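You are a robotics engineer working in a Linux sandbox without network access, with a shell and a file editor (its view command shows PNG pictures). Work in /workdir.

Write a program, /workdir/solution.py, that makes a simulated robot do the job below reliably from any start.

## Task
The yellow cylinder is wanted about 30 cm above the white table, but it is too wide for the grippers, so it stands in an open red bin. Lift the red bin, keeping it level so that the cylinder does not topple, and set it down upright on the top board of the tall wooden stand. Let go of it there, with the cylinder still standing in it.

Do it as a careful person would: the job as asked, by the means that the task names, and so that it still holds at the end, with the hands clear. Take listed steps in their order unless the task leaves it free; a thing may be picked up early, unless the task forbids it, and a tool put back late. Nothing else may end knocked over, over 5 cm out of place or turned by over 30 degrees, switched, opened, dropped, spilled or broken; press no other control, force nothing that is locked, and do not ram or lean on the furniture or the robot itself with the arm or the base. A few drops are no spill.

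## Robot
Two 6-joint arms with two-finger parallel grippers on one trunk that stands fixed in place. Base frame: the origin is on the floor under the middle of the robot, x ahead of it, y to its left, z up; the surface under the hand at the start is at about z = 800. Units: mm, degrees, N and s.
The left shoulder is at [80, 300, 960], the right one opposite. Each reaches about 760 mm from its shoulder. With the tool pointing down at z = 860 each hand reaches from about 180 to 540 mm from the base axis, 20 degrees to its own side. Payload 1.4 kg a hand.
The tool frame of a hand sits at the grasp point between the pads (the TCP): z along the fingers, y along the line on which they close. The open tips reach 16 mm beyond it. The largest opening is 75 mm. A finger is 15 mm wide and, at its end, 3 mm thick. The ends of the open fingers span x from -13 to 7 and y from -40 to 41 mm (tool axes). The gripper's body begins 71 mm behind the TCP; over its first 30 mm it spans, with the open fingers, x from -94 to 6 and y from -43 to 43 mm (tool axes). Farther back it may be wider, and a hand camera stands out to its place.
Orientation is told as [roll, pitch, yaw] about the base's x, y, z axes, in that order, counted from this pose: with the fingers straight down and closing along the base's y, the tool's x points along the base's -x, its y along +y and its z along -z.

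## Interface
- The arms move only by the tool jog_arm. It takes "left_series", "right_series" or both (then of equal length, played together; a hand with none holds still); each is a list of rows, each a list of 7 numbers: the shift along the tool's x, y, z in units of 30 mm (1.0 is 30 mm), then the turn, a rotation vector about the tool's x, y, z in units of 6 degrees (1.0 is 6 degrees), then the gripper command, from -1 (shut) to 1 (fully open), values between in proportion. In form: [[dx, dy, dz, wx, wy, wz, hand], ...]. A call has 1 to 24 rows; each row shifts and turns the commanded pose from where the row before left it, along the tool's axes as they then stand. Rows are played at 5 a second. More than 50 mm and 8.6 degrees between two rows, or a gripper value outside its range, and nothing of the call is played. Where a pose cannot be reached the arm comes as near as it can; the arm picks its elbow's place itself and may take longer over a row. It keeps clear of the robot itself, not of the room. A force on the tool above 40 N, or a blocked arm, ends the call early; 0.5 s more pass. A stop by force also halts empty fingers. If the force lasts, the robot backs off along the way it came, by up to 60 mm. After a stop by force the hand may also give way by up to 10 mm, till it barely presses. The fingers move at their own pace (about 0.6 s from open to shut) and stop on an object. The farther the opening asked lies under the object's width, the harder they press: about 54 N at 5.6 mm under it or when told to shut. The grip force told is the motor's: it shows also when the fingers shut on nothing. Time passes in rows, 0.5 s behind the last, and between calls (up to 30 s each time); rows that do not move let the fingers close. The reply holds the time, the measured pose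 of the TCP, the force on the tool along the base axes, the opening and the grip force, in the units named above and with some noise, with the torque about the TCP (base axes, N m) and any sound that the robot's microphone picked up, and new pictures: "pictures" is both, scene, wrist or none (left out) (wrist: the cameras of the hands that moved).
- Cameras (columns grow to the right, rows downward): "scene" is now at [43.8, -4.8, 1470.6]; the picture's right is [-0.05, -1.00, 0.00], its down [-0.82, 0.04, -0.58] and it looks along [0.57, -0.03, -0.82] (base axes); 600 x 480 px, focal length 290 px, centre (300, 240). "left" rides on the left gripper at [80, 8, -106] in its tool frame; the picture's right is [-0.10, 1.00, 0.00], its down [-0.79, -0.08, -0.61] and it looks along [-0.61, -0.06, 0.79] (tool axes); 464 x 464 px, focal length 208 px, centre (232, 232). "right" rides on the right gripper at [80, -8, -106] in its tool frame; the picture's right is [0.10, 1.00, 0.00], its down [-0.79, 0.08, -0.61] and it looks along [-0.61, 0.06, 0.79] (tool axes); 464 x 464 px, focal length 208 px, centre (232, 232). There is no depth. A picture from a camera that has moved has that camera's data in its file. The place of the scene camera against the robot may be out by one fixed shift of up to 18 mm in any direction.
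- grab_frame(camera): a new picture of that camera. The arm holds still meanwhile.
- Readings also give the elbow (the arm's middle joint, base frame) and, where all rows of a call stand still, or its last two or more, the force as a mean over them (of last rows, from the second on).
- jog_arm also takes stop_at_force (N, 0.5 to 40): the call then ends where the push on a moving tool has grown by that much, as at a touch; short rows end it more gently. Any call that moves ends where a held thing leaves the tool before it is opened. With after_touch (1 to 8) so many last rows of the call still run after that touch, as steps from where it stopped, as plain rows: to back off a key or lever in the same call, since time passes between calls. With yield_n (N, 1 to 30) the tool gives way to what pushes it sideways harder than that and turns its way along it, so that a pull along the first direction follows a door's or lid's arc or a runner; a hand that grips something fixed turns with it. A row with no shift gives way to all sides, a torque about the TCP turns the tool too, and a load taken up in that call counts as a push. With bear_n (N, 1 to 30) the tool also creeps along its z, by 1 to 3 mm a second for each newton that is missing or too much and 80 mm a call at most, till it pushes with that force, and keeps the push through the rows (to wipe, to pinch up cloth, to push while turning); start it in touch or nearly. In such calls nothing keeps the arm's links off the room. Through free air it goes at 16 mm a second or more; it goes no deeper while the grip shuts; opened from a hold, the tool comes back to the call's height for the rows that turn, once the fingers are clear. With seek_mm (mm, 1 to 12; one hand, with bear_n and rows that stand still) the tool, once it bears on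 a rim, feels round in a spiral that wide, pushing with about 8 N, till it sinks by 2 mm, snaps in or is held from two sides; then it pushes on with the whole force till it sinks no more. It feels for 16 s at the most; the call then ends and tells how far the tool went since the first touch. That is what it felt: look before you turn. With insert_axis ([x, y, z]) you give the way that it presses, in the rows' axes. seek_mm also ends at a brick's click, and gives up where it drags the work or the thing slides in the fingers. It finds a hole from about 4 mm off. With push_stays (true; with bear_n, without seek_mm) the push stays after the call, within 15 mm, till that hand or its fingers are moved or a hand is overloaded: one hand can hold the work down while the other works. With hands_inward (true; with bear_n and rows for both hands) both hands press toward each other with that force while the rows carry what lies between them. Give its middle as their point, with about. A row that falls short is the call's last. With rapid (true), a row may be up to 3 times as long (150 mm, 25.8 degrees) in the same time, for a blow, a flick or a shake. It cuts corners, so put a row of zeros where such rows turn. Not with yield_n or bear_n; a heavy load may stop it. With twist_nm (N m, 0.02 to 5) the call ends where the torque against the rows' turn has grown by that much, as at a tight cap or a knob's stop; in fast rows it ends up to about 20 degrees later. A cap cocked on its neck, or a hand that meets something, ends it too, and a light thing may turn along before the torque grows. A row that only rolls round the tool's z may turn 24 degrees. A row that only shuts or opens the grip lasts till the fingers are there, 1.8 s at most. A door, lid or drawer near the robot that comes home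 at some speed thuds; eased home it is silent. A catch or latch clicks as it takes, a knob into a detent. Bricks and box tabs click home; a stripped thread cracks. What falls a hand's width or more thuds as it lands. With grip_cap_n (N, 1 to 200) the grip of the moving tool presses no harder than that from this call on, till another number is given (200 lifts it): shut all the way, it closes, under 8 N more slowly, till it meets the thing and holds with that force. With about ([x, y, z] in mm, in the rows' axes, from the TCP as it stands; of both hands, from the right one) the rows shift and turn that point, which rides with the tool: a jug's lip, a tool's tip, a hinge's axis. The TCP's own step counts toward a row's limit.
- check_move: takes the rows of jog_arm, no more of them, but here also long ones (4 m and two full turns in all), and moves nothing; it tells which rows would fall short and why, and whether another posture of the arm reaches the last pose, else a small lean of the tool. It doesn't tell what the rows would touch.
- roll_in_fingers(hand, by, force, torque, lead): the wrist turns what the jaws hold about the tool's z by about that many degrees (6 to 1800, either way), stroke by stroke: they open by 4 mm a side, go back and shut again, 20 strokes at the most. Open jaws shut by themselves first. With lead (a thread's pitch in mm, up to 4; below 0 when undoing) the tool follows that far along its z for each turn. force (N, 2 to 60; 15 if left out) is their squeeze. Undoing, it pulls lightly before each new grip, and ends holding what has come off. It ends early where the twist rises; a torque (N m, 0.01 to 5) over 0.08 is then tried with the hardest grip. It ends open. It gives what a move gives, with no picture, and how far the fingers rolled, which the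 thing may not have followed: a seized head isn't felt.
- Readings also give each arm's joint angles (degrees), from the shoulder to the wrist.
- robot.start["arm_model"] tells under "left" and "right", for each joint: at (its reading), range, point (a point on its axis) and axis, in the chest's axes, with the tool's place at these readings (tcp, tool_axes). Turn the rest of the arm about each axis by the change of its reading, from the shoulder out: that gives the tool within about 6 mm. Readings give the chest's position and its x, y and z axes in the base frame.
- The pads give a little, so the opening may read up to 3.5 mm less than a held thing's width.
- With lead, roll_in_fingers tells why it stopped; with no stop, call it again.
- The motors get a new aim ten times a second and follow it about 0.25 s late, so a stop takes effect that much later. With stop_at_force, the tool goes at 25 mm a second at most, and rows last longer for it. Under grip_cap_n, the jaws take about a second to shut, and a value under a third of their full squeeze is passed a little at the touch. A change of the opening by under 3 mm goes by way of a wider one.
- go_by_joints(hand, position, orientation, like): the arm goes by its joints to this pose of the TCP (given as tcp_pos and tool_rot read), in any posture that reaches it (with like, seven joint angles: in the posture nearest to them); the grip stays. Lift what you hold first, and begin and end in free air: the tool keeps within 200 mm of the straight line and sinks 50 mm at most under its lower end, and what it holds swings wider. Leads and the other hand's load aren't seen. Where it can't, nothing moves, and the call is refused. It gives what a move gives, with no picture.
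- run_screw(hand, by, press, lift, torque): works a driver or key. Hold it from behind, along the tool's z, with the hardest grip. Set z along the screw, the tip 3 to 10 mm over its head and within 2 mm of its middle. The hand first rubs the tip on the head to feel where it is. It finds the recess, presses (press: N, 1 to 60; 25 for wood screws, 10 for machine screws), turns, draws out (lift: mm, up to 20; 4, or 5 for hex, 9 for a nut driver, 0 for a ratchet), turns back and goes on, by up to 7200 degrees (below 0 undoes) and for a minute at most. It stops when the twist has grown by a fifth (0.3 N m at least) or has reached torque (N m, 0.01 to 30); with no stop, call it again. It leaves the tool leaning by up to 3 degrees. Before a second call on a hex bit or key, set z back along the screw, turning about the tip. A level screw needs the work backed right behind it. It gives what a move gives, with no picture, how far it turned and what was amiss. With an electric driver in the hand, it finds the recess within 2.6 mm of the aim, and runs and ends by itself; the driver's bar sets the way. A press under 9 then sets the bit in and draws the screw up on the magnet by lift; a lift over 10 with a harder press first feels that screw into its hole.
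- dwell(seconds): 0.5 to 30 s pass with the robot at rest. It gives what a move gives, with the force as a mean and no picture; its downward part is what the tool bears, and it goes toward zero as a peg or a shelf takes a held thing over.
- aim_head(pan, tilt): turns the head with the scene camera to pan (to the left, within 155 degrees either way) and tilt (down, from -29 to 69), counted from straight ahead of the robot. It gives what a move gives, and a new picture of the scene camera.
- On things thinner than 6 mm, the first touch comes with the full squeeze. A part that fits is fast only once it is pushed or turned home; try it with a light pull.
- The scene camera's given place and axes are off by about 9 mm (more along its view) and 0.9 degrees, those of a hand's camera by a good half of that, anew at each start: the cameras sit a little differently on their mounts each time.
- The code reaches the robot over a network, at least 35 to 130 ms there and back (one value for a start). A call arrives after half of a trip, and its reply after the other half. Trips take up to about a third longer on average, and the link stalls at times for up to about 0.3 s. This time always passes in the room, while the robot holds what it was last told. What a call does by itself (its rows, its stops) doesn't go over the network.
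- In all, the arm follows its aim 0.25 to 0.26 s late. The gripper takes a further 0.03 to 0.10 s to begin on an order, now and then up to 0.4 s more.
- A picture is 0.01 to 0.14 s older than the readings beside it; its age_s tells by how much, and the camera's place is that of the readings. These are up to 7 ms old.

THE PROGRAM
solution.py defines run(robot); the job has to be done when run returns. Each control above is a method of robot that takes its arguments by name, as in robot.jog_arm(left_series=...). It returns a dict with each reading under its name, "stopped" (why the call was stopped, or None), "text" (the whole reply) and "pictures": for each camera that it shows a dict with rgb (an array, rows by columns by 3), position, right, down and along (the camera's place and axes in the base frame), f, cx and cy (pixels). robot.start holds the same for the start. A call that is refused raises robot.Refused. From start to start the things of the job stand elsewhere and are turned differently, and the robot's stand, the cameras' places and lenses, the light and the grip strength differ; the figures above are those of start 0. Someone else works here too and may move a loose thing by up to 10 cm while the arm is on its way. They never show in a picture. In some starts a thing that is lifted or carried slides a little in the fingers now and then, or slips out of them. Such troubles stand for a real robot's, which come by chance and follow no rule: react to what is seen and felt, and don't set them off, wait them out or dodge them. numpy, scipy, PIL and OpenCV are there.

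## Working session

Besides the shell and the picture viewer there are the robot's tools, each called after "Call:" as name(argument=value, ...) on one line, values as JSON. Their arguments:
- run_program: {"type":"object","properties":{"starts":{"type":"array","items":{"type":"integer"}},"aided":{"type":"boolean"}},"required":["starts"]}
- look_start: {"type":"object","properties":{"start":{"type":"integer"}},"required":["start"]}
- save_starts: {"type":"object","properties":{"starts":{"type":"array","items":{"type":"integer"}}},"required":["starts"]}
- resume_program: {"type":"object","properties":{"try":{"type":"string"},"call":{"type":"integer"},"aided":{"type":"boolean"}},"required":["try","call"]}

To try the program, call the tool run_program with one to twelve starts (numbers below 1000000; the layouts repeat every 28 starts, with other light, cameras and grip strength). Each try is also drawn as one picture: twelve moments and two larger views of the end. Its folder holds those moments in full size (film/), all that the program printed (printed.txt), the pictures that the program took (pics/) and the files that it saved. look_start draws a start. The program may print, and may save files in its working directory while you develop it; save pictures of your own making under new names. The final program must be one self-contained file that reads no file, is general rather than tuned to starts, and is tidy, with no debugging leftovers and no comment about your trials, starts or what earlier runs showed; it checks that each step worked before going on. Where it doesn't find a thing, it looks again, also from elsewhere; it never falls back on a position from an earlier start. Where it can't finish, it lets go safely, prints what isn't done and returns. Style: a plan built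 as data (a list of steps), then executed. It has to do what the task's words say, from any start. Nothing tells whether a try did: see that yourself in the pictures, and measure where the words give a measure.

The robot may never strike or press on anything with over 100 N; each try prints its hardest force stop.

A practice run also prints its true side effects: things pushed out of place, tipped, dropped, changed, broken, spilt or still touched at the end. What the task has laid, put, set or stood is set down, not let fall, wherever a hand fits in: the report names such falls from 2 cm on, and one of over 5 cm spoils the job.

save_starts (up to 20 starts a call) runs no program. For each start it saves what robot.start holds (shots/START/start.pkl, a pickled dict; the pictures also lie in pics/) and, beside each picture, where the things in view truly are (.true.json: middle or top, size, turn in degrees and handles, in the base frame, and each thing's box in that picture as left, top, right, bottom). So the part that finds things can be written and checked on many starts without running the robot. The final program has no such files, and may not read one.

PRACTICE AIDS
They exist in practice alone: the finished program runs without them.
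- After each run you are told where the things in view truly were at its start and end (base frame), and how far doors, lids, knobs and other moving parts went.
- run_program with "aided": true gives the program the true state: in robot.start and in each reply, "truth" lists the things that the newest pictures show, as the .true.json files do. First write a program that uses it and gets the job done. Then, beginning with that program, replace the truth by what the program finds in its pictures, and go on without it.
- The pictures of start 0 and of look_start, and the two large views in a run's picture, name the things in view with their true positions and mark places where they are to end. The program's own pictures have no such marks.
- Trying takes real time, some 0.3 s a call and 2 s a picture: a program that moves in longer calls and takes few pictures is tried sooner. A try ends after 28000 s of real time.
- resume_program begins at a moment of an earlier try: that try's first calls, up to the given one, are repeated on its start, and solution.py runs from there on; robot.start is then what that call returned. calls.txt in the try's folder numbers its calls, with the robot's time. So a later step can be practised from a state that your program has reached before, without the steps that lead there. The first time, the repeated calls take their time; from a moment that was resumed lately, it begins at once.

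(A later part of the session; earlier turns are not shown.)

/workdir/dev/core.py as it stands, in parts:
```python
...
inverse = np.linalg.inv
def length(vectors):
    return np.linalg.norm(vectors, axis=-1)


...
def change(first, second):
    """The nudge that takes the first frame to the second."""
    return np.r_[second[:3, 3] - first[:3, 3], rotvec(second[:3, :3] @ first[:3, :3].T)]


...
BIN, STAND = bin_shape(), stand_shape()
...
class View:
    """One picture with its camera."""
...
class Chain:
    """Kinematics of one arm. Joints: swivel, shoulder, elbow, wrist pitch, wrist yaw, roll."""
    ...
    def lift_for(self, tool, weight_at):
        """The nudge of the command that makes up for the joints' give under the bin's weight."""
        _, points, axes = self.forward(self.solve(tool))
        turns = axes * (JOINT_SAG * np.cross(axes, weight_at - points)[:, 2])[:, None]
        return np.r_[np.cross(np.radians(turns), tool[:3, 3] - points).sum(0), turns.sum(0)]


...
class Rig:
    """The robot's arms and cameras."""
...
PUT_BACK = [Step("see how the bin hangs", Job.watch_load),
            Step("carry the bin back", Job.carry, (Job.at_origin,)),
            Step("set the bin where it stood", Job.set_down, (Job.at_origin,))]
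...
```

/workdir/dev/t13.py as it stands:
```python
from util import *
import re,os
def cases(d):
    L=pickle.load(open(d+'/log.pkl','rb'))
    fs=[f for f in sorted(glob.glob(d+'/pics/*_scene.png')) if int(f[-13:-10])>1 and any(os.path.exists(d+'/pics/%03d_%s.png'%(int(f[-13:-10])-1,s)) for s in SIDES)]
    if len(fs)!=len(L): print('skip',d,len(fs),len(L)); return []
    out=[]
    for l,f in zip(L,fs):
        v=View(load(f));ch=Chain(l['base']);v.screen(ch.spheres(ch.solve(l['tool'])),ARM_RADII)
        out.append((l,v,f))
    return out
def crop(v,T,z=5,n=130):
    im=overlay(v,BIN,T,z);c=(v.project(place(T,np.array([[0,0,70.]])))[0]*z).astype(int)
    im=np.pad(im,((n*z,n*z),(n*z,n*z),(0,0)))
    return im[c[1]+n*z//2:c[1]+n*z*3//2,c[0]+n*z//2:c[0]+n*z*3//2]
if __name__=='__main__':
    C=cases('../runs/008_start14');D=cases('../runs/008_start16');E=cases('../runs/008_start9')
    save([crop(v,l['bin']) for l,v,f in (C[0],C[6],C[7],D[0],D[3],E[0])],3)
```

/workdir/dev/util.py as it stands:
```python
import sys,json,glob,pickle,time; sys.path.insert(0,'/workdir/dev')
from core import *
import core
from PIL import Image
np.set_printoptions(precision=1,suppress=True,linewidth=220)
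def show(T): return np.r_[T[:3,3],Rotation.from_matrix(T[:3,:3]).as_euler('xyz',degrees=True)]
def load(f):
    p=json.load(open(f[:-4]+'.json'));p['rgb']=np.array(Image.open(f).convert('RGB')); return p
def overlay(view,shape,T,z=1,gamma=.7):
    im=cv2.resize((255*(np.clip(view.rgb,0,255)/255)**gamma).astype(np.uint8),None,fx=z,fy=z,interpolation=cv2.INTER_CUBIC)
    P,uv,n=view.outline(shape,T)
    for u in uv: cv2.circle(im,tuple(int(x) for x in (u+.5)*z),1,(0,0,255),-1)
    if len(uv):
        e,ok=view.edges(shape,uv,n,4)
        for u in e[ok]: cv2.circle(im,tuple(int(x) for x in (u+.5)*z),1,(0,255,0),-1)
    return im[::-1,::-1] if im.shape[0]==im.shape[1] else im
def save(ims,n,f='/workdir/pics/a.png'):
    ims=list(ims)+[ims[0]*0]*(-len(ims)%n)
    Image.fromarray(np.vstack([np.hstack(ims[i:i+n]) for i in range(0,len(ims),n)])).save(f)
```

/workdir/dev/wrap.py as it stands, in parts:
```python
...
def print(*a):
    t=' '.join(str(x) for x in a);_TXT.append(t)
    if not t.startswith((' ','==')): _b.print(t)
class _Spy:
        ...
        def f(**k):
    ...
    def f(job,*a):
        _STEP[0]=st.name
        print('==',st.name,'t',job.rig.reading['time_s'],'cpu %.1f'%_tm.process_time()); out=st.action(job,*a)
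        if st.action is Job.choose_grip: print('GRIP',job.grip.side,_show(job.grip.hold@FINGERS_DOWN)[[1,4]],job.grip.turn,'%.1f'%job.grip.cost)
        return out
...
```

View /workdir/runs/017_start11/film.png

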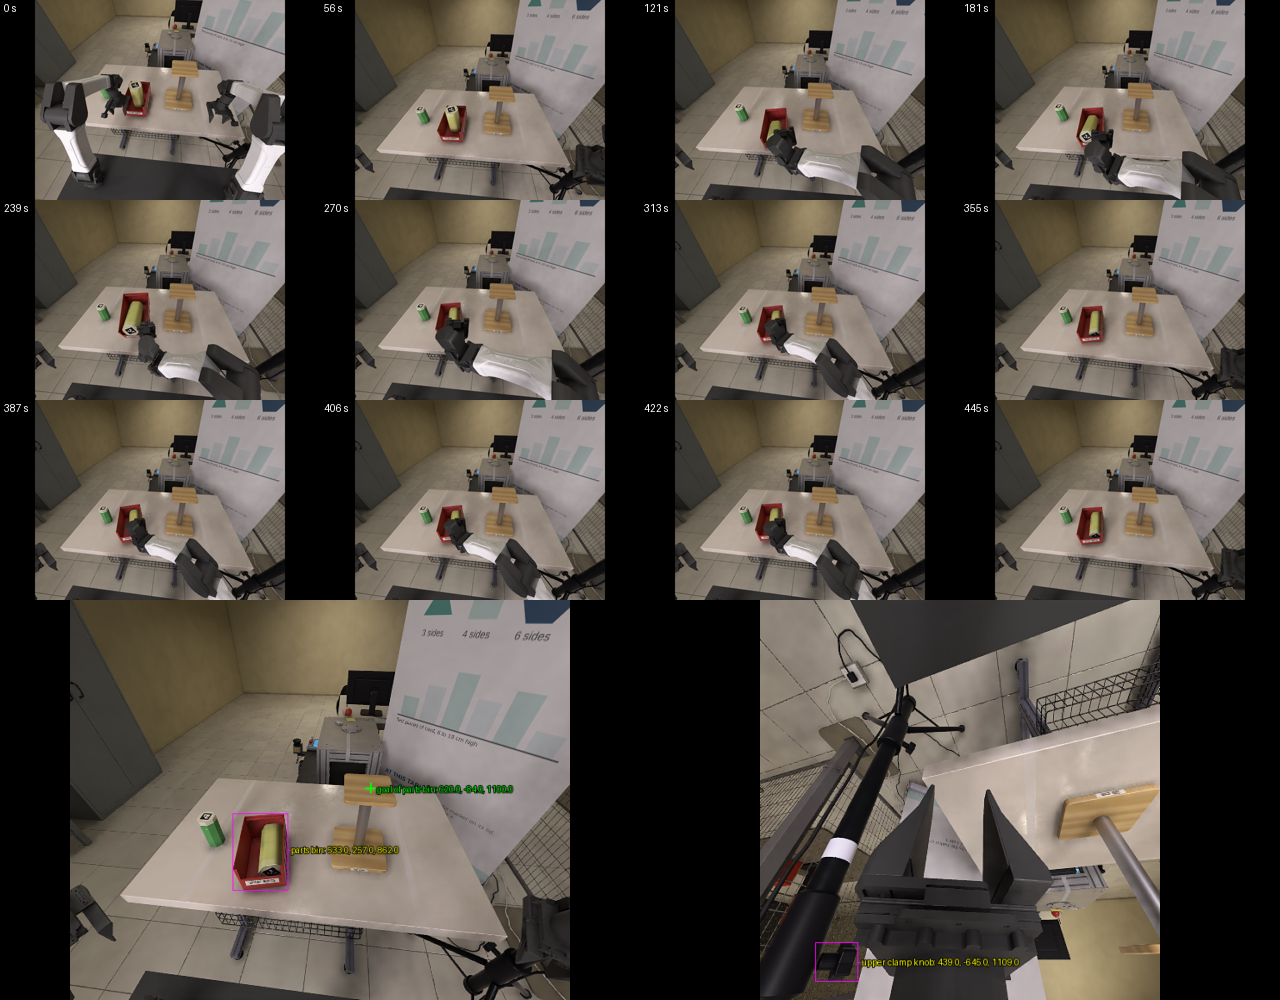

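```bash
cd /workdir/dev; cat > t16.py <<'E'
from util import *
for d in sys.argv[1:]:
    L=[l for l in pickle.load(open(d+'/log.pkl','rb'))]
    # first grip only
    out=[]
    for i,l in enumerate(L):
        if i and l['step'].startswith('grip') and out: break
        if l['load']>0 and not l['step'].startswith(('see','carry the bin back')):
            g=change(l['tool'],l['aim']);t=change(l['bin']@l['hold'],l['aim'])
            lf=Chain(l['base']).lift_for(l['bin']@l['hold'],l['bin'][:3,3])
            out.append('%2.0f/%4.1f(%2.0f/%4.1f)'%(length(g[:3]),length(g[3:]),length(lf[:3]),length(lf[3:]))+'[%3.0f/%2.0f]'%(length(t[:3]),length(t[3:])))
    print(d[8:].ljust(12),*out[:8])
E
python t16.py ../runs/007_* ../runs/008_* ../runs/017_*; cat ../runs/01[0-3]_start11/printed.txt | cut -c1-170
```

```text
007_start1   57/11.8(54/11.7)[ 44/11] 58/11.7(54/12.0)[ 43/11] 57/12.1(54/12.2)[ 39/12] 53/11.3(53/12.3)[ 33/10] 53/11.9(52/11.9)[ 31/10] 56/11.9(53/11.3)[ 35/11]
007_start2   42/ 9.5(39/ 9.3)[ 55/ 7] 39/ 9.5(38/ 9.8)[ 43/ 9] 40/10.0(38/10.4)[ 40/ 9] 39/ 8.8(40/10.3)[ 37/ 8] 35/ 8.8(36/ 9.6)[ 33/ 8] 33/ 8.4(34/ 9.0)[ 37/ 7]
007_start3   45/ 8.0(44/ 8.0)[ 40/ 7] 51/ 8.5(48/ 8.8)[ 47/ 8] 54/ 9.0(51/ 9.7)[ 46/ 9] 48/ 9.6(55/10.9)[ 37/10] 52/10.8(57/11.9)[ 43/12] 52/11.1(59/12.4)[ 36/13] 48/10.9(59/12.5)[ 34/13]
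007_start4   62/12.4(57/12.0)[ 50/17] 63/12.6(57/12.4)[ 49/18] 66/12.6(58/12.6)[ 51/18] 66/12.4(61/12.8)[ 54/16] 65/12.3(59/12.4)[ 53/16] 55/11.3(61/12.3)[ 42/15] 67/12.7(60/12.1)[ 53/16] 66/12.8(61/12.3)[ 52/16]
007_start5   35/ 6.0(31/ 5.6)[ 50/ 7] 36/ 5.7(32/ 5.8)[ 48/ 8] 38/ 6.4(35/ 6.7)[ 48/ 9] 33/ 6.5(38/ 8.0)[ 48/ 7] 37/ 8.1(42/ 9.4)[ 42/ 7] 46/10.3(46/10.6)[ 47/ 9]
007_start8   59/11.7(57/11.7)[ 66/12] 52/11.2(54/11.5)[ 58/11] 46/10.2(53/12.0)[ 46/11] 56/11.6(54/12.1)[ 52/13] 58/11.8(55/12.3)[ 54/13] 52/11.8(53/12.1)[ 48/13] 52/11.7(54/12.1)[ 47/12]
008_start10  65/12.8(63/12.5)[ 52/18] 65/13.1(63/12.7)[ 50/19] 66/12.6(64/13.0)[ 49/18] 68/12.8(67/13.2)[ 55/16] 61/12.0(65/12.8)[ 49/14] 56/11.2(66/12.3)[ 44/13] 61/11.9(66/12.3)[ 48/14]
008_start11  43/ 6.6(64/12.5)[ 81/16] 39/ 6.6(63/12.6)[ 82/16]
008_start12  58/11.4(54/11.6)[ 35/ 7] 59/11.2(57/12.2)[ 34/ 7] 56/10.8(54/11.7)[ 30/ 7] 48/10.1(53/11.5)[ 22/ 7] 48/10.2(51/10.9)[ 26/ 8] 48/10.3(52/11.2)[ 27/ 8]
008_start13  42/ 7.7(41/ 7.8)[ 62/11] 47/ 8.6(46/ 8.9)[ 65/11] 47/ 8.7(49/ 9.7)[ 61/11] 46/ 9.8(50/10.7)[ 56/13] 46/10.4(51/11.5)[ 55/13] 49/10.9(52/11.8)[ 53/15] 48/11.5(53/11.8)[ 53/15]
008_start14  49/10.5(45/10.1)[ 66/ 7]
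008_start15  63/11.9(59/12.4)[ 54/11] 65/12.3(60/12.6)[ 53/12] 64/12.4(59/12.6)[ 47/11] 54/11.0(59/12.6)[ 39/ 9] 51/10.7(59/12.0)[ 34/ 8] 52/10.4(59/11.3)[ 34/ 7]
008_start16  50/ 9.3(53/11.1)[ 55/ 8] 54/11.5(50/10.7)[ 62/11] 53/11.3(51/10.9)[ 62/11] 51/11.0(47/10.8)[ 52/11] 56/11.6(51/11.9)[ 51/10] 53/11.0(54/11.9)[ 44/ 8] 49/11.2(50/11.4)[ 40/ 9] 47/11.1(50/11.7)[ 38/ 8]
008_start17  65/12.7(57/11.8)[ 59/15]
008_start18  61/11.7(59/12.1)[ 80/12] 55/11.4(58/12.2)[ 75/12] 58/11.7(55/12.1)[ 72/13] 59/11.8(57/12.4)[ 70/13] 57/11.5(54/12.0)[ 63/14] 48/10.6(53/11.5)[ 56/13] 52/10.8(57/11.5)[ 59/13]
008_start6   57/11.5(55/11.7)[ 61/14] 49/11.4(55/11.9)[ 52/14] 57/11.6(54/12.0)[ 56/15] 53/11.0(56/12.5)[ 56/13] 52/11.0(54/11.9)[ 56/13] 50/10.5(54/11.3)[ 51/12]
008_start7   61/12.0(56/11.8)[ 61/15] 58/12.4(57/12.0)[ 57/15] 55/11.3(55/12.3)[ 55/14] 56/11.9(54/12.3)[ 50/14] 59/12.1(57/12.7)[ 58/14] 50/11.3(55/12.5)[ 46/13] 58/11.9(57/12.3)[ 54/14]
008_start9   65/12.2(62/11.9)[ 65/10] 62/12.4(61/12.1)[ 63/11] 56/11.4(63/12.7)[ 58/10] 65/12.6(63/12.5)[ 61/11] 59/11.9(59/12.1)[ 51/10] 54/11.8(59/12.0)[ 42/10] 51/11.6(64/12.5)[ 35/ 8] 65/13.0(68/12.9)[ 48/10]
017_start0   46/10.2(49/11.0)[ 44/12] 49/11.0(50/11.3)[ 47/13] 48/10.7(50/11.7)[ 46/13] 41/ 9.6(47/11.5)[ 35/11] 45/10.1(49/11.4)[ 41/11] 41/ 9.0(52/11.2)[ 38/ 9] 13/ 2.5(54/10.8)[ 22/ 2] 30/ 6.7(47/10.5)[ 30/ 7]
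017_start11  61/11.8(69/12.7)[106/20] 60/12.1(65/12.7)[104/20]
017_start12  18/ 2.8(31/ 5.6)[ 31/ 4] 30/ 4.8(34/ 6.0)[ 45/ 4] 35/ 5.6(34/ 6.0)[ 49/ 4] 32/ 5.1(36/ 6.4)[ 45/ 4] 23/ 4.6(34/ 6.8)[ 34/ 5] 33/ 7.0(40/ 8.7)[ 39/ 7] 37/ 8.4(46/11.0)[ 46/10] 43/ 9.4(46/10.8)[ 52/11]
017_start14  42/ 9.2(43/ 9.8)[ 58/ 4] 42/ 9.6(45/10.1)[ 57/ 5] 41/ 9.5(43/10.4)[ 52/ 5] 41/10.2(41/10.4)[ 50/ 7] 39/ 9.9(43/11.1)[ 40/ 6] 38/ 9.6(43/10.9)[ 37/ 6] 40/ 9.4(44/10.5)[ 39/ 7]
017_start22  36/ 5.6(38/ 6.2)[ 55/10] 36/ 5.6(40/ 6.7)[ 53/10] 37/ 6.1(40/ 7.1)[ 55/10] 36/ 6.9(43/ 8.2)[ 49/10] 40/ 8.2(48/ 9.9)[ 58/12] 45/ 9.3(55/11.3)[ 66/13] 49/ 9.8(57/11.7)[ 83/15] 51/ 9.7(55/11.3)[ 80/16]
017_start23  43/ 7.6(45/ 8.5)[ 35/ 5] 37/ 7.1(46/ 8.7)[ 33/ 5] 51/ 9.1(52/ 9.7)[ 39/ 7] 48/ 8.9(54/10.5)[ 34/ 6] 49/10.0(59/12.1)[ 32/ 8] 47/10.3(60/12.9)[ 29/ 9] 50/10.7(60/12.7)[ 33/ 9]
017_start26  40/ 8.8(45/ 9.8)[ 49/ 4] 40/ 9.1(45/ 9.9)[ 57/ 5] 36/ 8.7(43/10.1)[ 54/ 4] 35/ 9.7(36/10.0)[ 25/ 6] 38/ 9.4(42/11.1)[ 22/ 6] 37/ 9.6(41/10.8)[ 21/ 6] 40/ 9.5(45/10.9)[ 24/ 6]
017_start9   44/ 9.2(61/12.0)[ 51/ 6] 55/11.5(59/12.0)[ 63/ 8] 54/11.6(60/12.3)[ 63/ 8] 56/11.8(63/12.9)[ 57/ 9] 61/12.1(67/13.1)[ 68/ 9] 59/11.9(62/12.7)[ 54/ 9] 54/11.5(62/12.6)[ 48/ 9] 53/11.4(62/12.9)[ 40/ 9]
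{'stopped': None, 'text': 'every row is in reach', 'every row is in reach': '', 'pictures': {}}
5 moved 1.6 err [-0.5  2.7 10.8  0.3 -0.3  0.5] 11.1 0.6 dq [ 0.1 -0.9 -0.6  0.7  0.3 -0.4] [-0.4, 1.5, 3.5] 
3 moved 0.3 err [-0.7  2.9 15.6  0.4 -0.4  0.5] 15.9 0.8 dq [ 0.2 -1.4 -0.6  1.1  0.2 -0.4] [-2.2, 0.2, 4.7] 
3 moved 0.4 err [-0.4  3.1 20.5  0.6 -0.7  0.5] 20.7 1.0 dq [ 0.2 -1.9 -0.7  1.2  0.2 -0.7] [-0.8, -0.1, 5.7] 
3 moved 1.1 err [ 0.3  3.7 24.9  0.7 -1.   0.6] 25.2 1.3 dq [ 0.2 -2.2 -0.8  1.   0.2 -1.1] [-2.4, -1.9, 7.1] 
3 moved 0.9 err [ 0.8  3.7 29.2  0.8 -1.4  0.4] 29.4 1.6 dq [ 0.2 -2.5 -0.9  0.8 -0.1 -1.4] [-1.6, -1.6, 6.8] 
3 moved 0.9 err [ 1.4  3.8 33.5  0.9 -1.8  0.2] 33.7 2.0 dq [ 0.2 -2.8 -1.   0.5 -0.3 -1.8] [-2.2, -2.0, 8.8] 
3 moved 0.9 err [ 2.1  4.  38.   1.1 -2.2  0.1] 38.3 2.5 dq [ 0.2 -3.1 -1.   0.1 -0.6 -2.3] [-2.3, -3.1, 9.3] 
3 moved 1.0 err [ 2.9  4.2 42.5  1.5 -2.8 -0.3] 42.8 3.2 dq [ 0.2 -3.3 -1.1 -0.4 -1.  -2.5] [-2.7, -1.7, 10.0] 
3 moved 0.9 err [ 3.7  4.1 47.2  1.9 -3.2 -0.6] 47.5 3.8 dq [ 0.2 -3.6 -1.1 -0.8 -1.3 -2.7] [-2.4, -1.7, 10.2] 
3 moved 0.8 err [ 4.5  4.1 52.   2.2 -3.6 -0.8] 52.4 4.3 dq [ 0.2 -4.  -1.2 -1.1 -1.6 -2.9] [-4.7, -5.3, 9.8] 
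3 moved 1.4 err [ 5.6  4.8 56.4  2.9 -4.2 -1.3] 56.9 5.3 dq [ 0.3 -4.  -1.5 -1.6 -2.1 -2.9] [-5.8, -6.2, 10.7] 
3 moved 1.2 err [ 6.6  5.2 60.9  3.4 -4.7 -1.5] 61.5 6.0 dq [ 0.2 -4.3 -1.5 -2.2 -2.3 -3.2] [-3.8, -4.9, 11.7] 
3 moved 1.8 err [ 8.2  6.  65.5  4.  -5.1 -1.7] 66.3 6.7 dq [ 0.2 -4.4 -1.8 -2.6 -2.4 -3.2] [-2.8, -3.7, 11.8] 
3 moved 1.2 err [ 9.2  6.5 70.2  4.7 -5.7 -1.9] 71.1 7.6 dq [ 0.1 -4.7 -1.7 -3.3 -2.6 -3.3] [-3.3, -5.5, 12.4] 
short calls
7 moved 2.1 err [ -5.1  -5.6 -37.3  -5.4   3.3   0.7] 38.1 6.3 dq [ 0.   2.1  1.1  2.8  0.6 -0.4] [-0.5, -0.1, -5.1] 
3 moved 1.4 err [ -6.8  -5.9 -43.2  -6.8   3.8   1.2] 44.1 7.8 dq [ 0.1  2.3  1.5  3.1  0.9 -1. ] [-0.1, -0.6, -2.5] 
3 moved 1.3 err [ -6.9  -8.2 -49.3  -7.9   4.4   1.2] 50.4 9.1 dq [ 0.   2.4  1.9  3.7  1.  -1.2] [-1.3, -2.2, -2.9] 
3 moved 2.3 err [ -8.2  -8.8 -53.4  -9.5   5.1   1.4] 54.7 10.8 dq [ 0.1  2.5  1.7  5.1  1.1 -1.6] [-1.2, -2.8, -4.5] 
3 moved 1.3 err [ -8.8 -10.2 -58.5 -10.7   5.7   1.6] 60.0 12.2 dq [ 0.   2.5  2.1  5.7  1.4 -2.1] [-0.3, -2.3, -4.0] 
3 moved 3.9 err [-11.2 -10.8 -68.2 -12.5   6.9   2.2] 70.0 14.5 dq [ 0.1  2.8  2.5  7.2  1.9 -2.2] [0.7, 0.8, -0.4] stopped in row 3 (right hand): the arm was blocked; 
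7 moved 3.4 err [ 2.1  6.8  9.5  4.8 -1.9 -0.7] 11.9 5.2 dq [ 0.2 -0.1  0.1 -3.3 -0.4  2.1] [-0.7, -0.2, -0.9] 
3 moved 1.1 err [ 2.8  8.  13.4  5.6 -2.3 -0.7] 15.8 6.1 dq [ 0.2 -0.4  0.3 -4.  -0.4  2.2] [-1.0, -1.8, -0.4] 
3 moved 1.3 err [ 3.7  8.8 17.4  6.3 -2.7 -0.7] 19.8 6.9 dq [ 0.1 -0.7  0.3 -4.6 -0.3  2.2] [-1.6, -2.3, -1.1] 
3 moved 2.5 err [ 5.   9.9 22.5  6.7 -2.9 -0.8] 25.1 7.4 dq [ 0.1 -1.  -0.2 -4.1 -0.3  2.3] [-4.4, -6.7, 1.1] 
3 moved 0.8 err [ 5.5 11.1 25.8  7.7 -3.5 -0.8] 28.7 8.5 dq [ 0.1 -1.3  0.2 -5.2 -0.3  2.4] [-1.8, -2.8, 1.2] 
3 moved 2.0 err [ 5.8 13.  30.3  8.4 -3.9 -0.8] 33.4 9.3 dq [ 0.2 -1.6  0.1 -5.8 -0.4  2.4] [0.7, 1.5, 1.8] 
3 moved 1.4 err [ 7.4 13.8 33.9  9.2 -4.2 -1.2] 37.4 10.1 dq [ 0.1 -1.7 -0.4 -5.4 -0.5  3. ] [-3.3, -6.3, 1.8] 
3 moved 1.2 err [ 8.2 15.3 37.5 10.1 -4.7 -1.2] 41.3 11.2 dq [ 0.1 -2.  -0.1 -6.4 -0.5  3. ] [-2.5, -2.3, 2.4] 
3 moved 1.0 err [ 8.8 16.5 41.3 10.9 -5.1 -1.3] 45.3 12.1 dq [ 0.1 -2.3 -0.  -7.  -0.5  3.2] [-2.3, -3.5, 1.6] 
3 moved 2.0 err [10.  18.3 45.5 11.6 -5.5 -1.4] 50.1 12.9 dq [ 0.1 -2.4 -0.6 -6.9 -0.5  3.4] [-2.7, -4.6, 2.1] 
3 moved 1.0 err [10.6 19.9 48.8 12.4 -6.  -1.6] 53.8 13.8 dq [ 0.1 -2.6 -0.5 -7.6 -0.8  3.5] [-3.5, -5.3, 2.3] 
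3 moved 2.0 err [12.  22.2 52.1 13.  -6.4 -1.8] 57.9 14.6 dq [ 0.1 -2.5 -1.3 -7.5 -0.9  3.8] [-4.8, -8.5, 3.7] 
3 moved 1.5 err [13.2 23.4 56.2 13.9 -7.  -1.8] 62.3 15.6 dq [ 0.1 -2.9 -1.  -8.6 -0.9  3.7] [-2.8, -4.3, 3.8] 
3 moved 1.4 err [14.4 24.7 60.1 14.6 -7.4 -2. ] 66.5 16.5 dq [ 0.1 -3.1 -1.2 -8.7 -1.   4. ] [-1.9, -1.1, 4.5] 
3 moved 1.0 err [15.2 26.2 62.8 15.3 -7.8 -2.2] 69.7 17.3 dq [ 0.1 -3.2 -1.4 -9.1 -1.2  4.2] [-4.2, -4.9, 5.1] 
3 moved 1.5 err [15.  28.2 65.6 16.1 -8.6 -2.4] 72.9 18.4 dq [  0.3  -3.5  -0.8 -10.5  -1.6   4.1] [-4.1, -5.0, 4.3] 
19 0.25 moved [ 2.8  3.7 36.9 -0.8  0.2  0.3] err [ -6.   -5.1 -57.9  -9.8   5.3   1.5] 58.5 11.3 dq [ 0.1  3.3  1.1  5.3  1.2 -1.8] [3.6, 6.5, -5.1] 
12 0.25 moved [ 1.3  0.7 37.9 -0.6  0.4 -0. ] err [ -4.7  -4.4 -60.  -10.4   5.8   1.5] 60.4 12.0 dq [-0.   3.2  1.2  6.   1.3 -1.7] [4.6, 7.6, -3.8] 
12 0.2 moved [ 2.5  2.4 48.6  0.9 -0.4 -0.2] err [ -2.8  -2.7 -54.6 -10.1   5.7   1.4] 54.7 11.6 dq [-0.1  2.8  0.6  6.9  1.3 -1.5] [4.3, 7.2, -1.9] 
12 0.15 moved [ 2.   2.2 43.6  0.4 -0.4  0. ] err [ -1.3  -1.2 -54.1 -10.3   5.6   1.5] 54.1 11.8 dq [-0.1  2.4  1.3  6.5  1.4 -1.8] [0.8, 0.2, -4.2] 
12 0.1 moved [ 1.1  1.8 36.4  1.2 -0.7  0. ] err [ -0.8  -0.2 -60.9  -9.7   5.2   1.6] 60.9 11.1 dq [-0.2 -0.3  8.1  1.6  1.6 -1.9] [-1.3, -3.9, -3.9] 
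11 0.05 moved [-0.7 -0.8  6.4  0.6 -0.4 -0.1] err [ -2.   -1.7 -97.6  -9.7   5.2   1.6] 97.6 11.1 dq [-0.1 -0.6 14.9 -4.9  1.5 -1.9] [2.1, 1.9, -2.7] 
8 0 moved [ -3.7  -2.3 -51.2  -9.6   5.8   1.6] err [  -6.2   -4.7 -191.9  -19.9   11.2    3.4] 192.1 23.1 dq [-0.1 -0.8 27.9 -7.1  3.1 -3.4] [-3.4, -5.2, -5.5] stopped i
```

```bash
cd /workdir/runs; cat > ../dev/lg.sh <<'E'
grep -vE "fit " /workdir/runs/$1/log.txt | sed -E "s/TRUE \[\('parts', ([^)]*)\).*/TRUE \1/; s/TEXT.*(right_tcp_pos.*right_grip_force: [0-9.]*).*/TEXT \1/" | awk '/== grip the wall/{p=1} /== let go/{p=0} p' | tr -s ' ' | cut -c1-200
E
bash ../dev/lg.sh 017_start0 | tail -n +16; grep "wood" 017_start0/log.txt | tr -s ' '; bash ../dev/lg.sh 017_start9 | head -12;  bash ../dev/lg.sh 017_start22 | tail -14
```

```text
 mv #28 t 50.6 right aim [ 409.3 -90.2 1256.3 10.1 -69.7 8.2] err [ -8.6 -6.4 -39.8 -6.9 6.7 0.8] F [0.2, 2.5, -1.2] gap 3.2 54.5 q [ 39. -2. 67. 47. -25. 21.]
 hold True [-69.6 -72.3 93.8 1.1 -65.2 -2.6]
 LOAD bin [ 456.9 -0.2 1126.2 0.3 2.2 11.9] misread [ 7.2 7.8 2.5 -2.8 -1.4 1.1] TRUE [445.0, -12.0, 1181.0], 11.0, 2, [1113.0, 1250.0]
 mv #31 t 54.7 right aim [ 439.6 -185.3 1285.5 8.4 -72.6 4. ] err [ -4.4 -2.4 -44.4 -4.9 8.8 0.6] F [-1.5, -0.3, -8.6] gap 3.2 54.0 q [ 21. -4. 64. 48. -14. 13.]
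 hold True [-69.6 -72.1 94. 1. -65.2 -2.7]
 LOAD bin [ 504.9 -98.1 1151.2 0.6 0.8 6.8] misread [11.8 5.4 1.9 -2.5 -1.1 0.5] TRUE [488.0, -109.0, 1207.0], 6.0, 2, [1140.0, 1273.0]
 mv #34 t 58.5 right aim [ 466.3 -281.3 1272.8 6.2 -73.5 -1.5] err [ -7.6 -3.2 -39.8 -2. 8.8 -0.1] F [0.2, -0.2, -1.9] gap 3.2 54.0 q [ 3. -6. 70. 42. -2. 7.]
 hold True [-69.4 -72.4 94.3 1. -65.3 -2.7]
 LOAD bin [ 543.1 -203.8 1143.2 0.5 -0.6 0.7] misread [16.2 3. 1.1 -2.5 -1. 0.3] TRUE [520.0, -211.0, 1200.0], 0.0, 1, [1135.0, 1264.0]
 mv #37 t 65.4 right aim [ 457. -329.2 1208.6 3.7 -72.5 2.7] err [ 0.6 -1.2 -12.7 0.1 2.5 -0.2] F [1.9, 0.3, 1.1] gap 3.0 53.9 q [ -9. -14. 93. 29. 13. -0.]
 hold True [-69.4 -72.5 93.9 0.7 -65.1 -2.8]
 LOAD bin [ 548. -245.9 1112.6 0.7 -6.1 4.8] misread [20.1 0.9 0.2 -2.2 -1.2 -0.4] TRUE [517.0, -252.0, 1170.0], 4.0, 5, [1095.0, 1245.0]
 mv #40 t 72.6 right aim [ 453.7 -277.5 1239. 4.5 -66.3 -1.5] err [ -4.3 -5.2 -29.1 -1.8 6.5 0. ] F [5.4, -1.5, 4.9] gap 3.0 54.0 q [ 4. -6. 73. 47. -3. 6.]
 hold True [-69.4 -72.4 94. 0.9 -65.2 -2.6]
 LOAD bin [ 526.5 -206.1 1112.4 -0.5 4.1 0.9] misread [17.6 0.1 -0. -2.3 -1.2 0.1] TRUE [508.0, -211.0, 1170.0], 0.0, 5, [1098.0, 1243.0]
 mv #43 t 76.1 right aim [ 458.5 -273.3 1261.7 5.2 -70.9 -1. ] err [ -7. -5.9 -41.5 -2.3 9.1 -0.1] F [-0.9, -1.5, -5.8] gap 3.3 54.5 q [ 5. -6. 71. 44. -4. 7.]
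 hold True [-69.4 -72.3 94.1 0.9 -65.3 -2.7]
 LOAD bin [ 530.6 -201.3 1125.1 -0.3 2.4 1.2] misread [16.7 1.2 0.3 -2.3 -1.1 0.2] TRUE [511.0, -208.0, 1182.0], 0.0, 3, [1113.0, 1251.0]
 mv #46 t 79.3 right aim [ 462.6 -273.4 1272.4 5.7 -73.5 -0.9] err [ -5.5 -4.4 -44.2 -2.6 9.5 -0.1] F [-2.1, -0.4, -7.7] gap 3.3 53.7 q [ 5. -6. 71. 42. -4. 7.]
 hold True [-69.3 -72.2 94. 0.9 -65.3 -2.6]
 LOAD bin [ 538.5 -199.5 1136.9 -0.3 0.3 1. ] misread [15.2 1.7 1.4 -2.3 -0.9 0.1] TRUE [518.0, -206.0, 1193.0], 0.0, 1, [1128.0, 1258.0]
== set the bin on the board t 79.3 cpu 28.5
 mv #49 t 84.9 right aim [ 457.3 -277.9 1199.9 3.5 -65.2 -0.9] err [ 2.3 -1.2 -3.9 -0.9 0.5 0. ] F [0.7, 1.9, -0.8] gap 3.3 53.9 q [ 4. -9. 85. 39. -3. 5.]
 hold True [-69.2 -72. 94.3 1. -65.3 -2.5]
 LOAD bin [ 542.6 -197.4 1105.5 -0.4 -0.6 2. ] misread [16.7 5.1 2.3 -2. -1.2 0.4] TRUE [520.0, -204.0, 1163.0], 1.0, 0, [1100.0, 1225.0]
 mv #52 t 86.8 right aim [ 459.6 -279.1 1193. 2.6 -64.7 -0.9] err [ 0.2 0.1 2.6 -0.3 0. 0.1] F [1.5, 0.0, 4.6] gap 2.9 54.5 q [ 4. -9. 86. 39. -3. 4.]
== check how it stands t 86.8 cpu 29.1
 fit scene wood [ 539.3 -197.3 805.5 0.2 -0.4 1. ] 0.83
 fit scene wood [ 540.6 -200.3 806.1 -0. -0.4 1.1] 0.83
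 fit scene wood [ 541.4 -200.7 805.2 -0. -0.3 1.1] 0.89
 fit scene wood [ 540.7 -200.5 805.8 -0.1 -0.3 1. ] 0.88
 fit scene wood [ 542.1 -200.8 804.8 -0. -0.3 0.9] 0.90
 fit scene wood [ 542.5 -201.9 804.2 -0.1 -0.3 1. ] 0.68
 fit scene wood [ 543.7 -201.9 803.2 -0. -0. 1.1] 0.82
 fit scene wood [ 540.8 -200.8 805. -0.2 -0.3 0.9] 0.70
 fit scene wood [ 541.2 -200.8 805.2 -0.1 -0.4 1. ] 0.67
 fit scene wood [ 862.5 -308.4 799.9 -0. -0. 0.9] 0.33
 fit scene wood [ 541.4 -200.8 805.1 -0.1 -0.4 1. ] 0.76
 fit scene wood [ 541.9 -200.8 805. -0.1 -0. 0.9] 0.70
 fit scene wood [ 541.8 -200.8 804.8 -0.1 -0.1 1.1] 0.66
 fit scene wood [ 541.7 -200.8 804.7 -0.1 -0.2 1. ] 0.53
 fit scene wood [ 541.3 -200.5 805.5 -0.1 -0.1 0.9] 0.67
 fit scene wood [ 541.3 -200.5 805.5 -0.1 -0. 1. ] 0.38
 fit scene wood [ 541.1 -200.5 805.6 -0.2 -0. 1.1] 0.37
 fit scene wood [ 540.1 -205.7 807.4 -0.2 -0.1 1.1] 0.38
== grip the wall t 26.9 cpu 8.5
 mv #17 t 29.9 right aim [451.5 157. 880. -2.6 -67.6 1.2] err [-0.2 0.3 5.2 0.7 -0.4 -0.2] F [-1.3, -0.4, 0.9] gap 3.0 51.1 q [ 61. 53. 71. 6. -54. 31.]
 hold True [-68.3 -72.9 93.2 1.1 -71.5 -1.5]
 LOAD bin [538.6 237.7 781.9 -1. 0.3 2. ] misread [28. 10.1 -2.4 2.1 -3.2 -0.4] TRUE [498.0, 240.0, 863.0], 2.0, 0, [800.0, 925.0]
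== lift the bin and level it t 29.9 cpu 9.4
 mv #20 t 35.2 right aim [461.9 168.4 957.5 6.6 -72.9 -0.6] err [ -9.3 -11.4 -41. -7.9 4.4 1.8] F [4.1, 8.8, -3.9] gap 3.0 51.9 q [ 61. 48. 68. 6. -56. 33.]
 hold True [-65.6 -73.5 111.4 2. -75.6 -1.2]
 LOAD bin [529. 236. 791.6 -1.2 3.9 1.8] misread [28. 10.1 -2.4 2.1 -3.2 -0.4] TRUE [492.0, 239.0, 870.0], 2.0, 4, [800.0, 940.0]
 mv #23 t 39.0 right aim [449.1 167. 989.7 8.2 -76.4 -2.7] err [ -8.9 -7.9 -54. -9.7 5.5 2.6] F [1.1, 0.0, -4.9] gap 3.0 51.0 q [ 63. 45. 68. 5. -60. 33.]
 hold True [-65.9 -73.6 111.7 2.2 -75.7 -1.1]
 LOAD bin [523.4 235.9 812. -1.6 1.5 0.4] misread [28. 10.1 -2.4 2.1 -3.2 -0.4] TRUE [485.0, 238.0, 891.0], 1.0, 2, [824.0, 957.0]
 mv #26 t 42.3 right aim [ 449.8 165.1 1004.4 10.2 -77.8 -3.2] err [ -8.6 -7.7 -52.9 -9.9 5.5 2.7] F [6.7, 12.2, -4.7] gap 3.0 51.0 q [ 63. 43. 69. 3. -61. 33.]
 hold True [-66.7 80. 99.6 -0.5 -73.2 11.1]
 LOAD bin [ 584.3 -345.4 1120.7 -0.5 1.4 1.3] misread [ 20.8 5.1 -32.1 -2.2 2.6 8.5] TRUE [566.0, -335.0, 1187.0], 0.0, 6, [1111.0, 1263.0]
 mv #42 t 63.4 right aim [ 489.9 -264.6 1316.4 0.2 -85.8 2.9] err [ 5.6 3.7 -50.7 0.8 9.6 0.3] F [3.4, 0.1, -0.5] gap 3.3 57.1 q [ 6. -5. 71. 29. -3. 0.]
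 hold True [-66.2 80.2 101.4 -0.6 -75.5 11.2]
 LOAD bin [ 568.1 -340.4 1133.6 -0.2 3.5 0.2] misread [ 17.5 5.5 -28. -2.1 3.9 8.4] TRUE [555.0, -331.0, 1195.0], -1.0, 7, [1117.0, 1274.0]
 mv #45 t 66.4 right aim [ 488. -265. 1317.5 -0.5 -89.6 3. ] err [ 5.9 3.5 -51. 0.5 9.8 0.5] F [2.4, 0.3, -0.4] gap 3.3 56.9 q [ 6. -8. 78. 21. -3. -0.]
 hold True [-65.3 81.2 100.9 -0.6 -74.8 12.2]
 LOAD bin [ 575.2 -340.4 1137.7 -0.1 0.1 0.6] misread [ 20.4 8.6 -30.4 -2. 4.9 9.2] TRUE [558.0, -331.0, 1200.0], 0.0, 3, [1130.0, 1271.0]
== set the bin on the board t 66.4 cpu 18.2
 mv #48 t 72.1 right aim [ 484.1 -262.7 1237.6 2.9 -81. 3.5] err [ 4.3 -0.1 -6.2 -1.5 0.7 0.1] F [1.4, 1.1, -2.0] gap 3.3 57.2 q [ 5. -12. 92. 19. -1. 3.]
 hold True [-65.2 81.7 100.4 0. -74.7 12.3]
 LOAD bin [ 566.6 -338.2 1106. 0.6 0.2 0.2] misread [ 16.7 12. -27.5 -1.7 5.5 9. ] TRUE [554.0, -332.0, 1168.0], 0.0, 3, [1099.0, 1237.0]
 mv #51 t 74.4 right aim [ 488.4 -262.8 1228.4 1.5 -80.2 3.7] err [ 0.5 -0. 0.9 -0.6 -0.1 0. ] F [1.9, 0.7, 2.0] gap 3.3 57.0 q [ 5. -12. 93. 18. -1. 2.]
== check how it stands t 74.4 cpu 18.7
```

```bash
cd /workdir/dev; bash lg.sh 017_start22 | grep -E "hold|LOAD" | cut -c1-150 | head -16; grep "fit wrist" ../runs/017_start22/log.txt | awk '{printf "%s ",$NF}'; cat > t17.py <<'E'
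from t13 import *
class Fake:
    def __init__(s,i): s.start=pickle.load(open(f'/workdir/shots/{i}/start.pkl','rb'))
def wrist(d):
    rig=Rig(Fake(int(d.split('start')[1])))
    out=[]
    for l,v,f in cases(d):
        w=View(load(f[:-13]+'%03d_%s.png'%(int(f[-13:-10])-1,l['side'])));w.eye-=l['tool'][:3,:3]@rig.arms[l['side']].camera_error
        out.append((l,w,v))
    return out
if __name__=='__main__':
    C=wrist('../runs/017_start22')
    save([overlay(w,BIN,l['tool']@inverse(l['hold']),1.4) for l,w,v in (C[0],C[4],C[8])],3)
E
python t17.py
```

```text
 hold True [-73. 74.7 95.7 1.6 -65.5 6.4]
 LOAD bin [496.2 -40.6 798.5 -1.5 0.2 -2.9] misread [ 1.1 -5. -9.6 -3.1 0.1 4. ] TRUE [496.0, -38.0, 862.0], -3.0, 0, [800.0, 925.0]
 hold True [-72.7 75.4 94.4 0.8 -65.3 7.3]
 LOAD bin [497.8 -38.3 818.4 0.2 -0. -2.5] misread [ 2.4 -2.1 -14.5 -3. 0.1 5.3] TRUE [496.0, -38.0, 884.0], -3.0, 2, [819.0, 949.0]
 hold True [-72.8 75.3 95.5 0.8 -65.6 7.1]
 LOAD bin [503.3 -54.9 913.3 0.3 0. -0.5] misread [ 4.8 -0.9 -13.7 -2.9 -0. 5. ] TRUE [498.0, -55.0, 978.0], -1.0, 2, [913.0, 1044.0]
 hold True [-70.9 76.9 96.7 0.1 -68.5 8.9]
 LOAD bin [ 494.9 -95.4 1007.8 0.3 3. 1.3] misread [ 4.8 -0.9 -13.7 -2.9 -0. 5. ] TRUE [493.0, -90.0, 1068.0], 2.0, 6, [993.0, 1143.0]
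 hold True [-71. 76.3 97.4 0.3 -69. 8.7]
 LOAD bin [ 503.5 -132.6 1128.7 -0.3 0.6 5.9] misread [ 1.5 5. -9.6 -2.8 0.5 4.6] TRUE [499.0, -131.0, 1183.0], 7.0, 3, [1114.0, 1253.0]
 hold True [-68.9 77.5 98. -0.2 -70.8 9.6]
 LOAD bin [ 535. -225.1 1152.8 0.7 2.9 4.8] misread [ 8.7 6. -15.8 -2.4 1.3 6.4] TRUE [527.0, -223.0, 1209.0], 4.0, 7, [1131.0, 1287.0]
 hold True [-67.2 79.4 99.8 -0.7 -73.2 10.6]
 LOAD bin [ 570. -340.7 1129.6 -0.1 2.6 0.2] misread [ 13.2 8.7 -18. -2.2 1.4 7.3] TRUE [560.0, -334.0, 1183.0], 0.0, 8, [1102.0, 1264.0]
 hold True [-66.7 80. 99.6 -0.5 -73.2 11.1]
 LOAD bin [ 584.3 -345.4 1120.7 -0.5 1.4 1.3] misread [ 20.8 5.1 -32.1 -2.2 2.6 8.5] TRUE [566.0, -335.0, 1187.0], 0.0, 6, [1111.0, 1263.0]
0.84 0.91 0.95 0.93 0.93 0.93 0.92 0.82 0.88 0.88 0.83 0.84 0.81 0.77 0.75 0.76 0.73 0.72 
```

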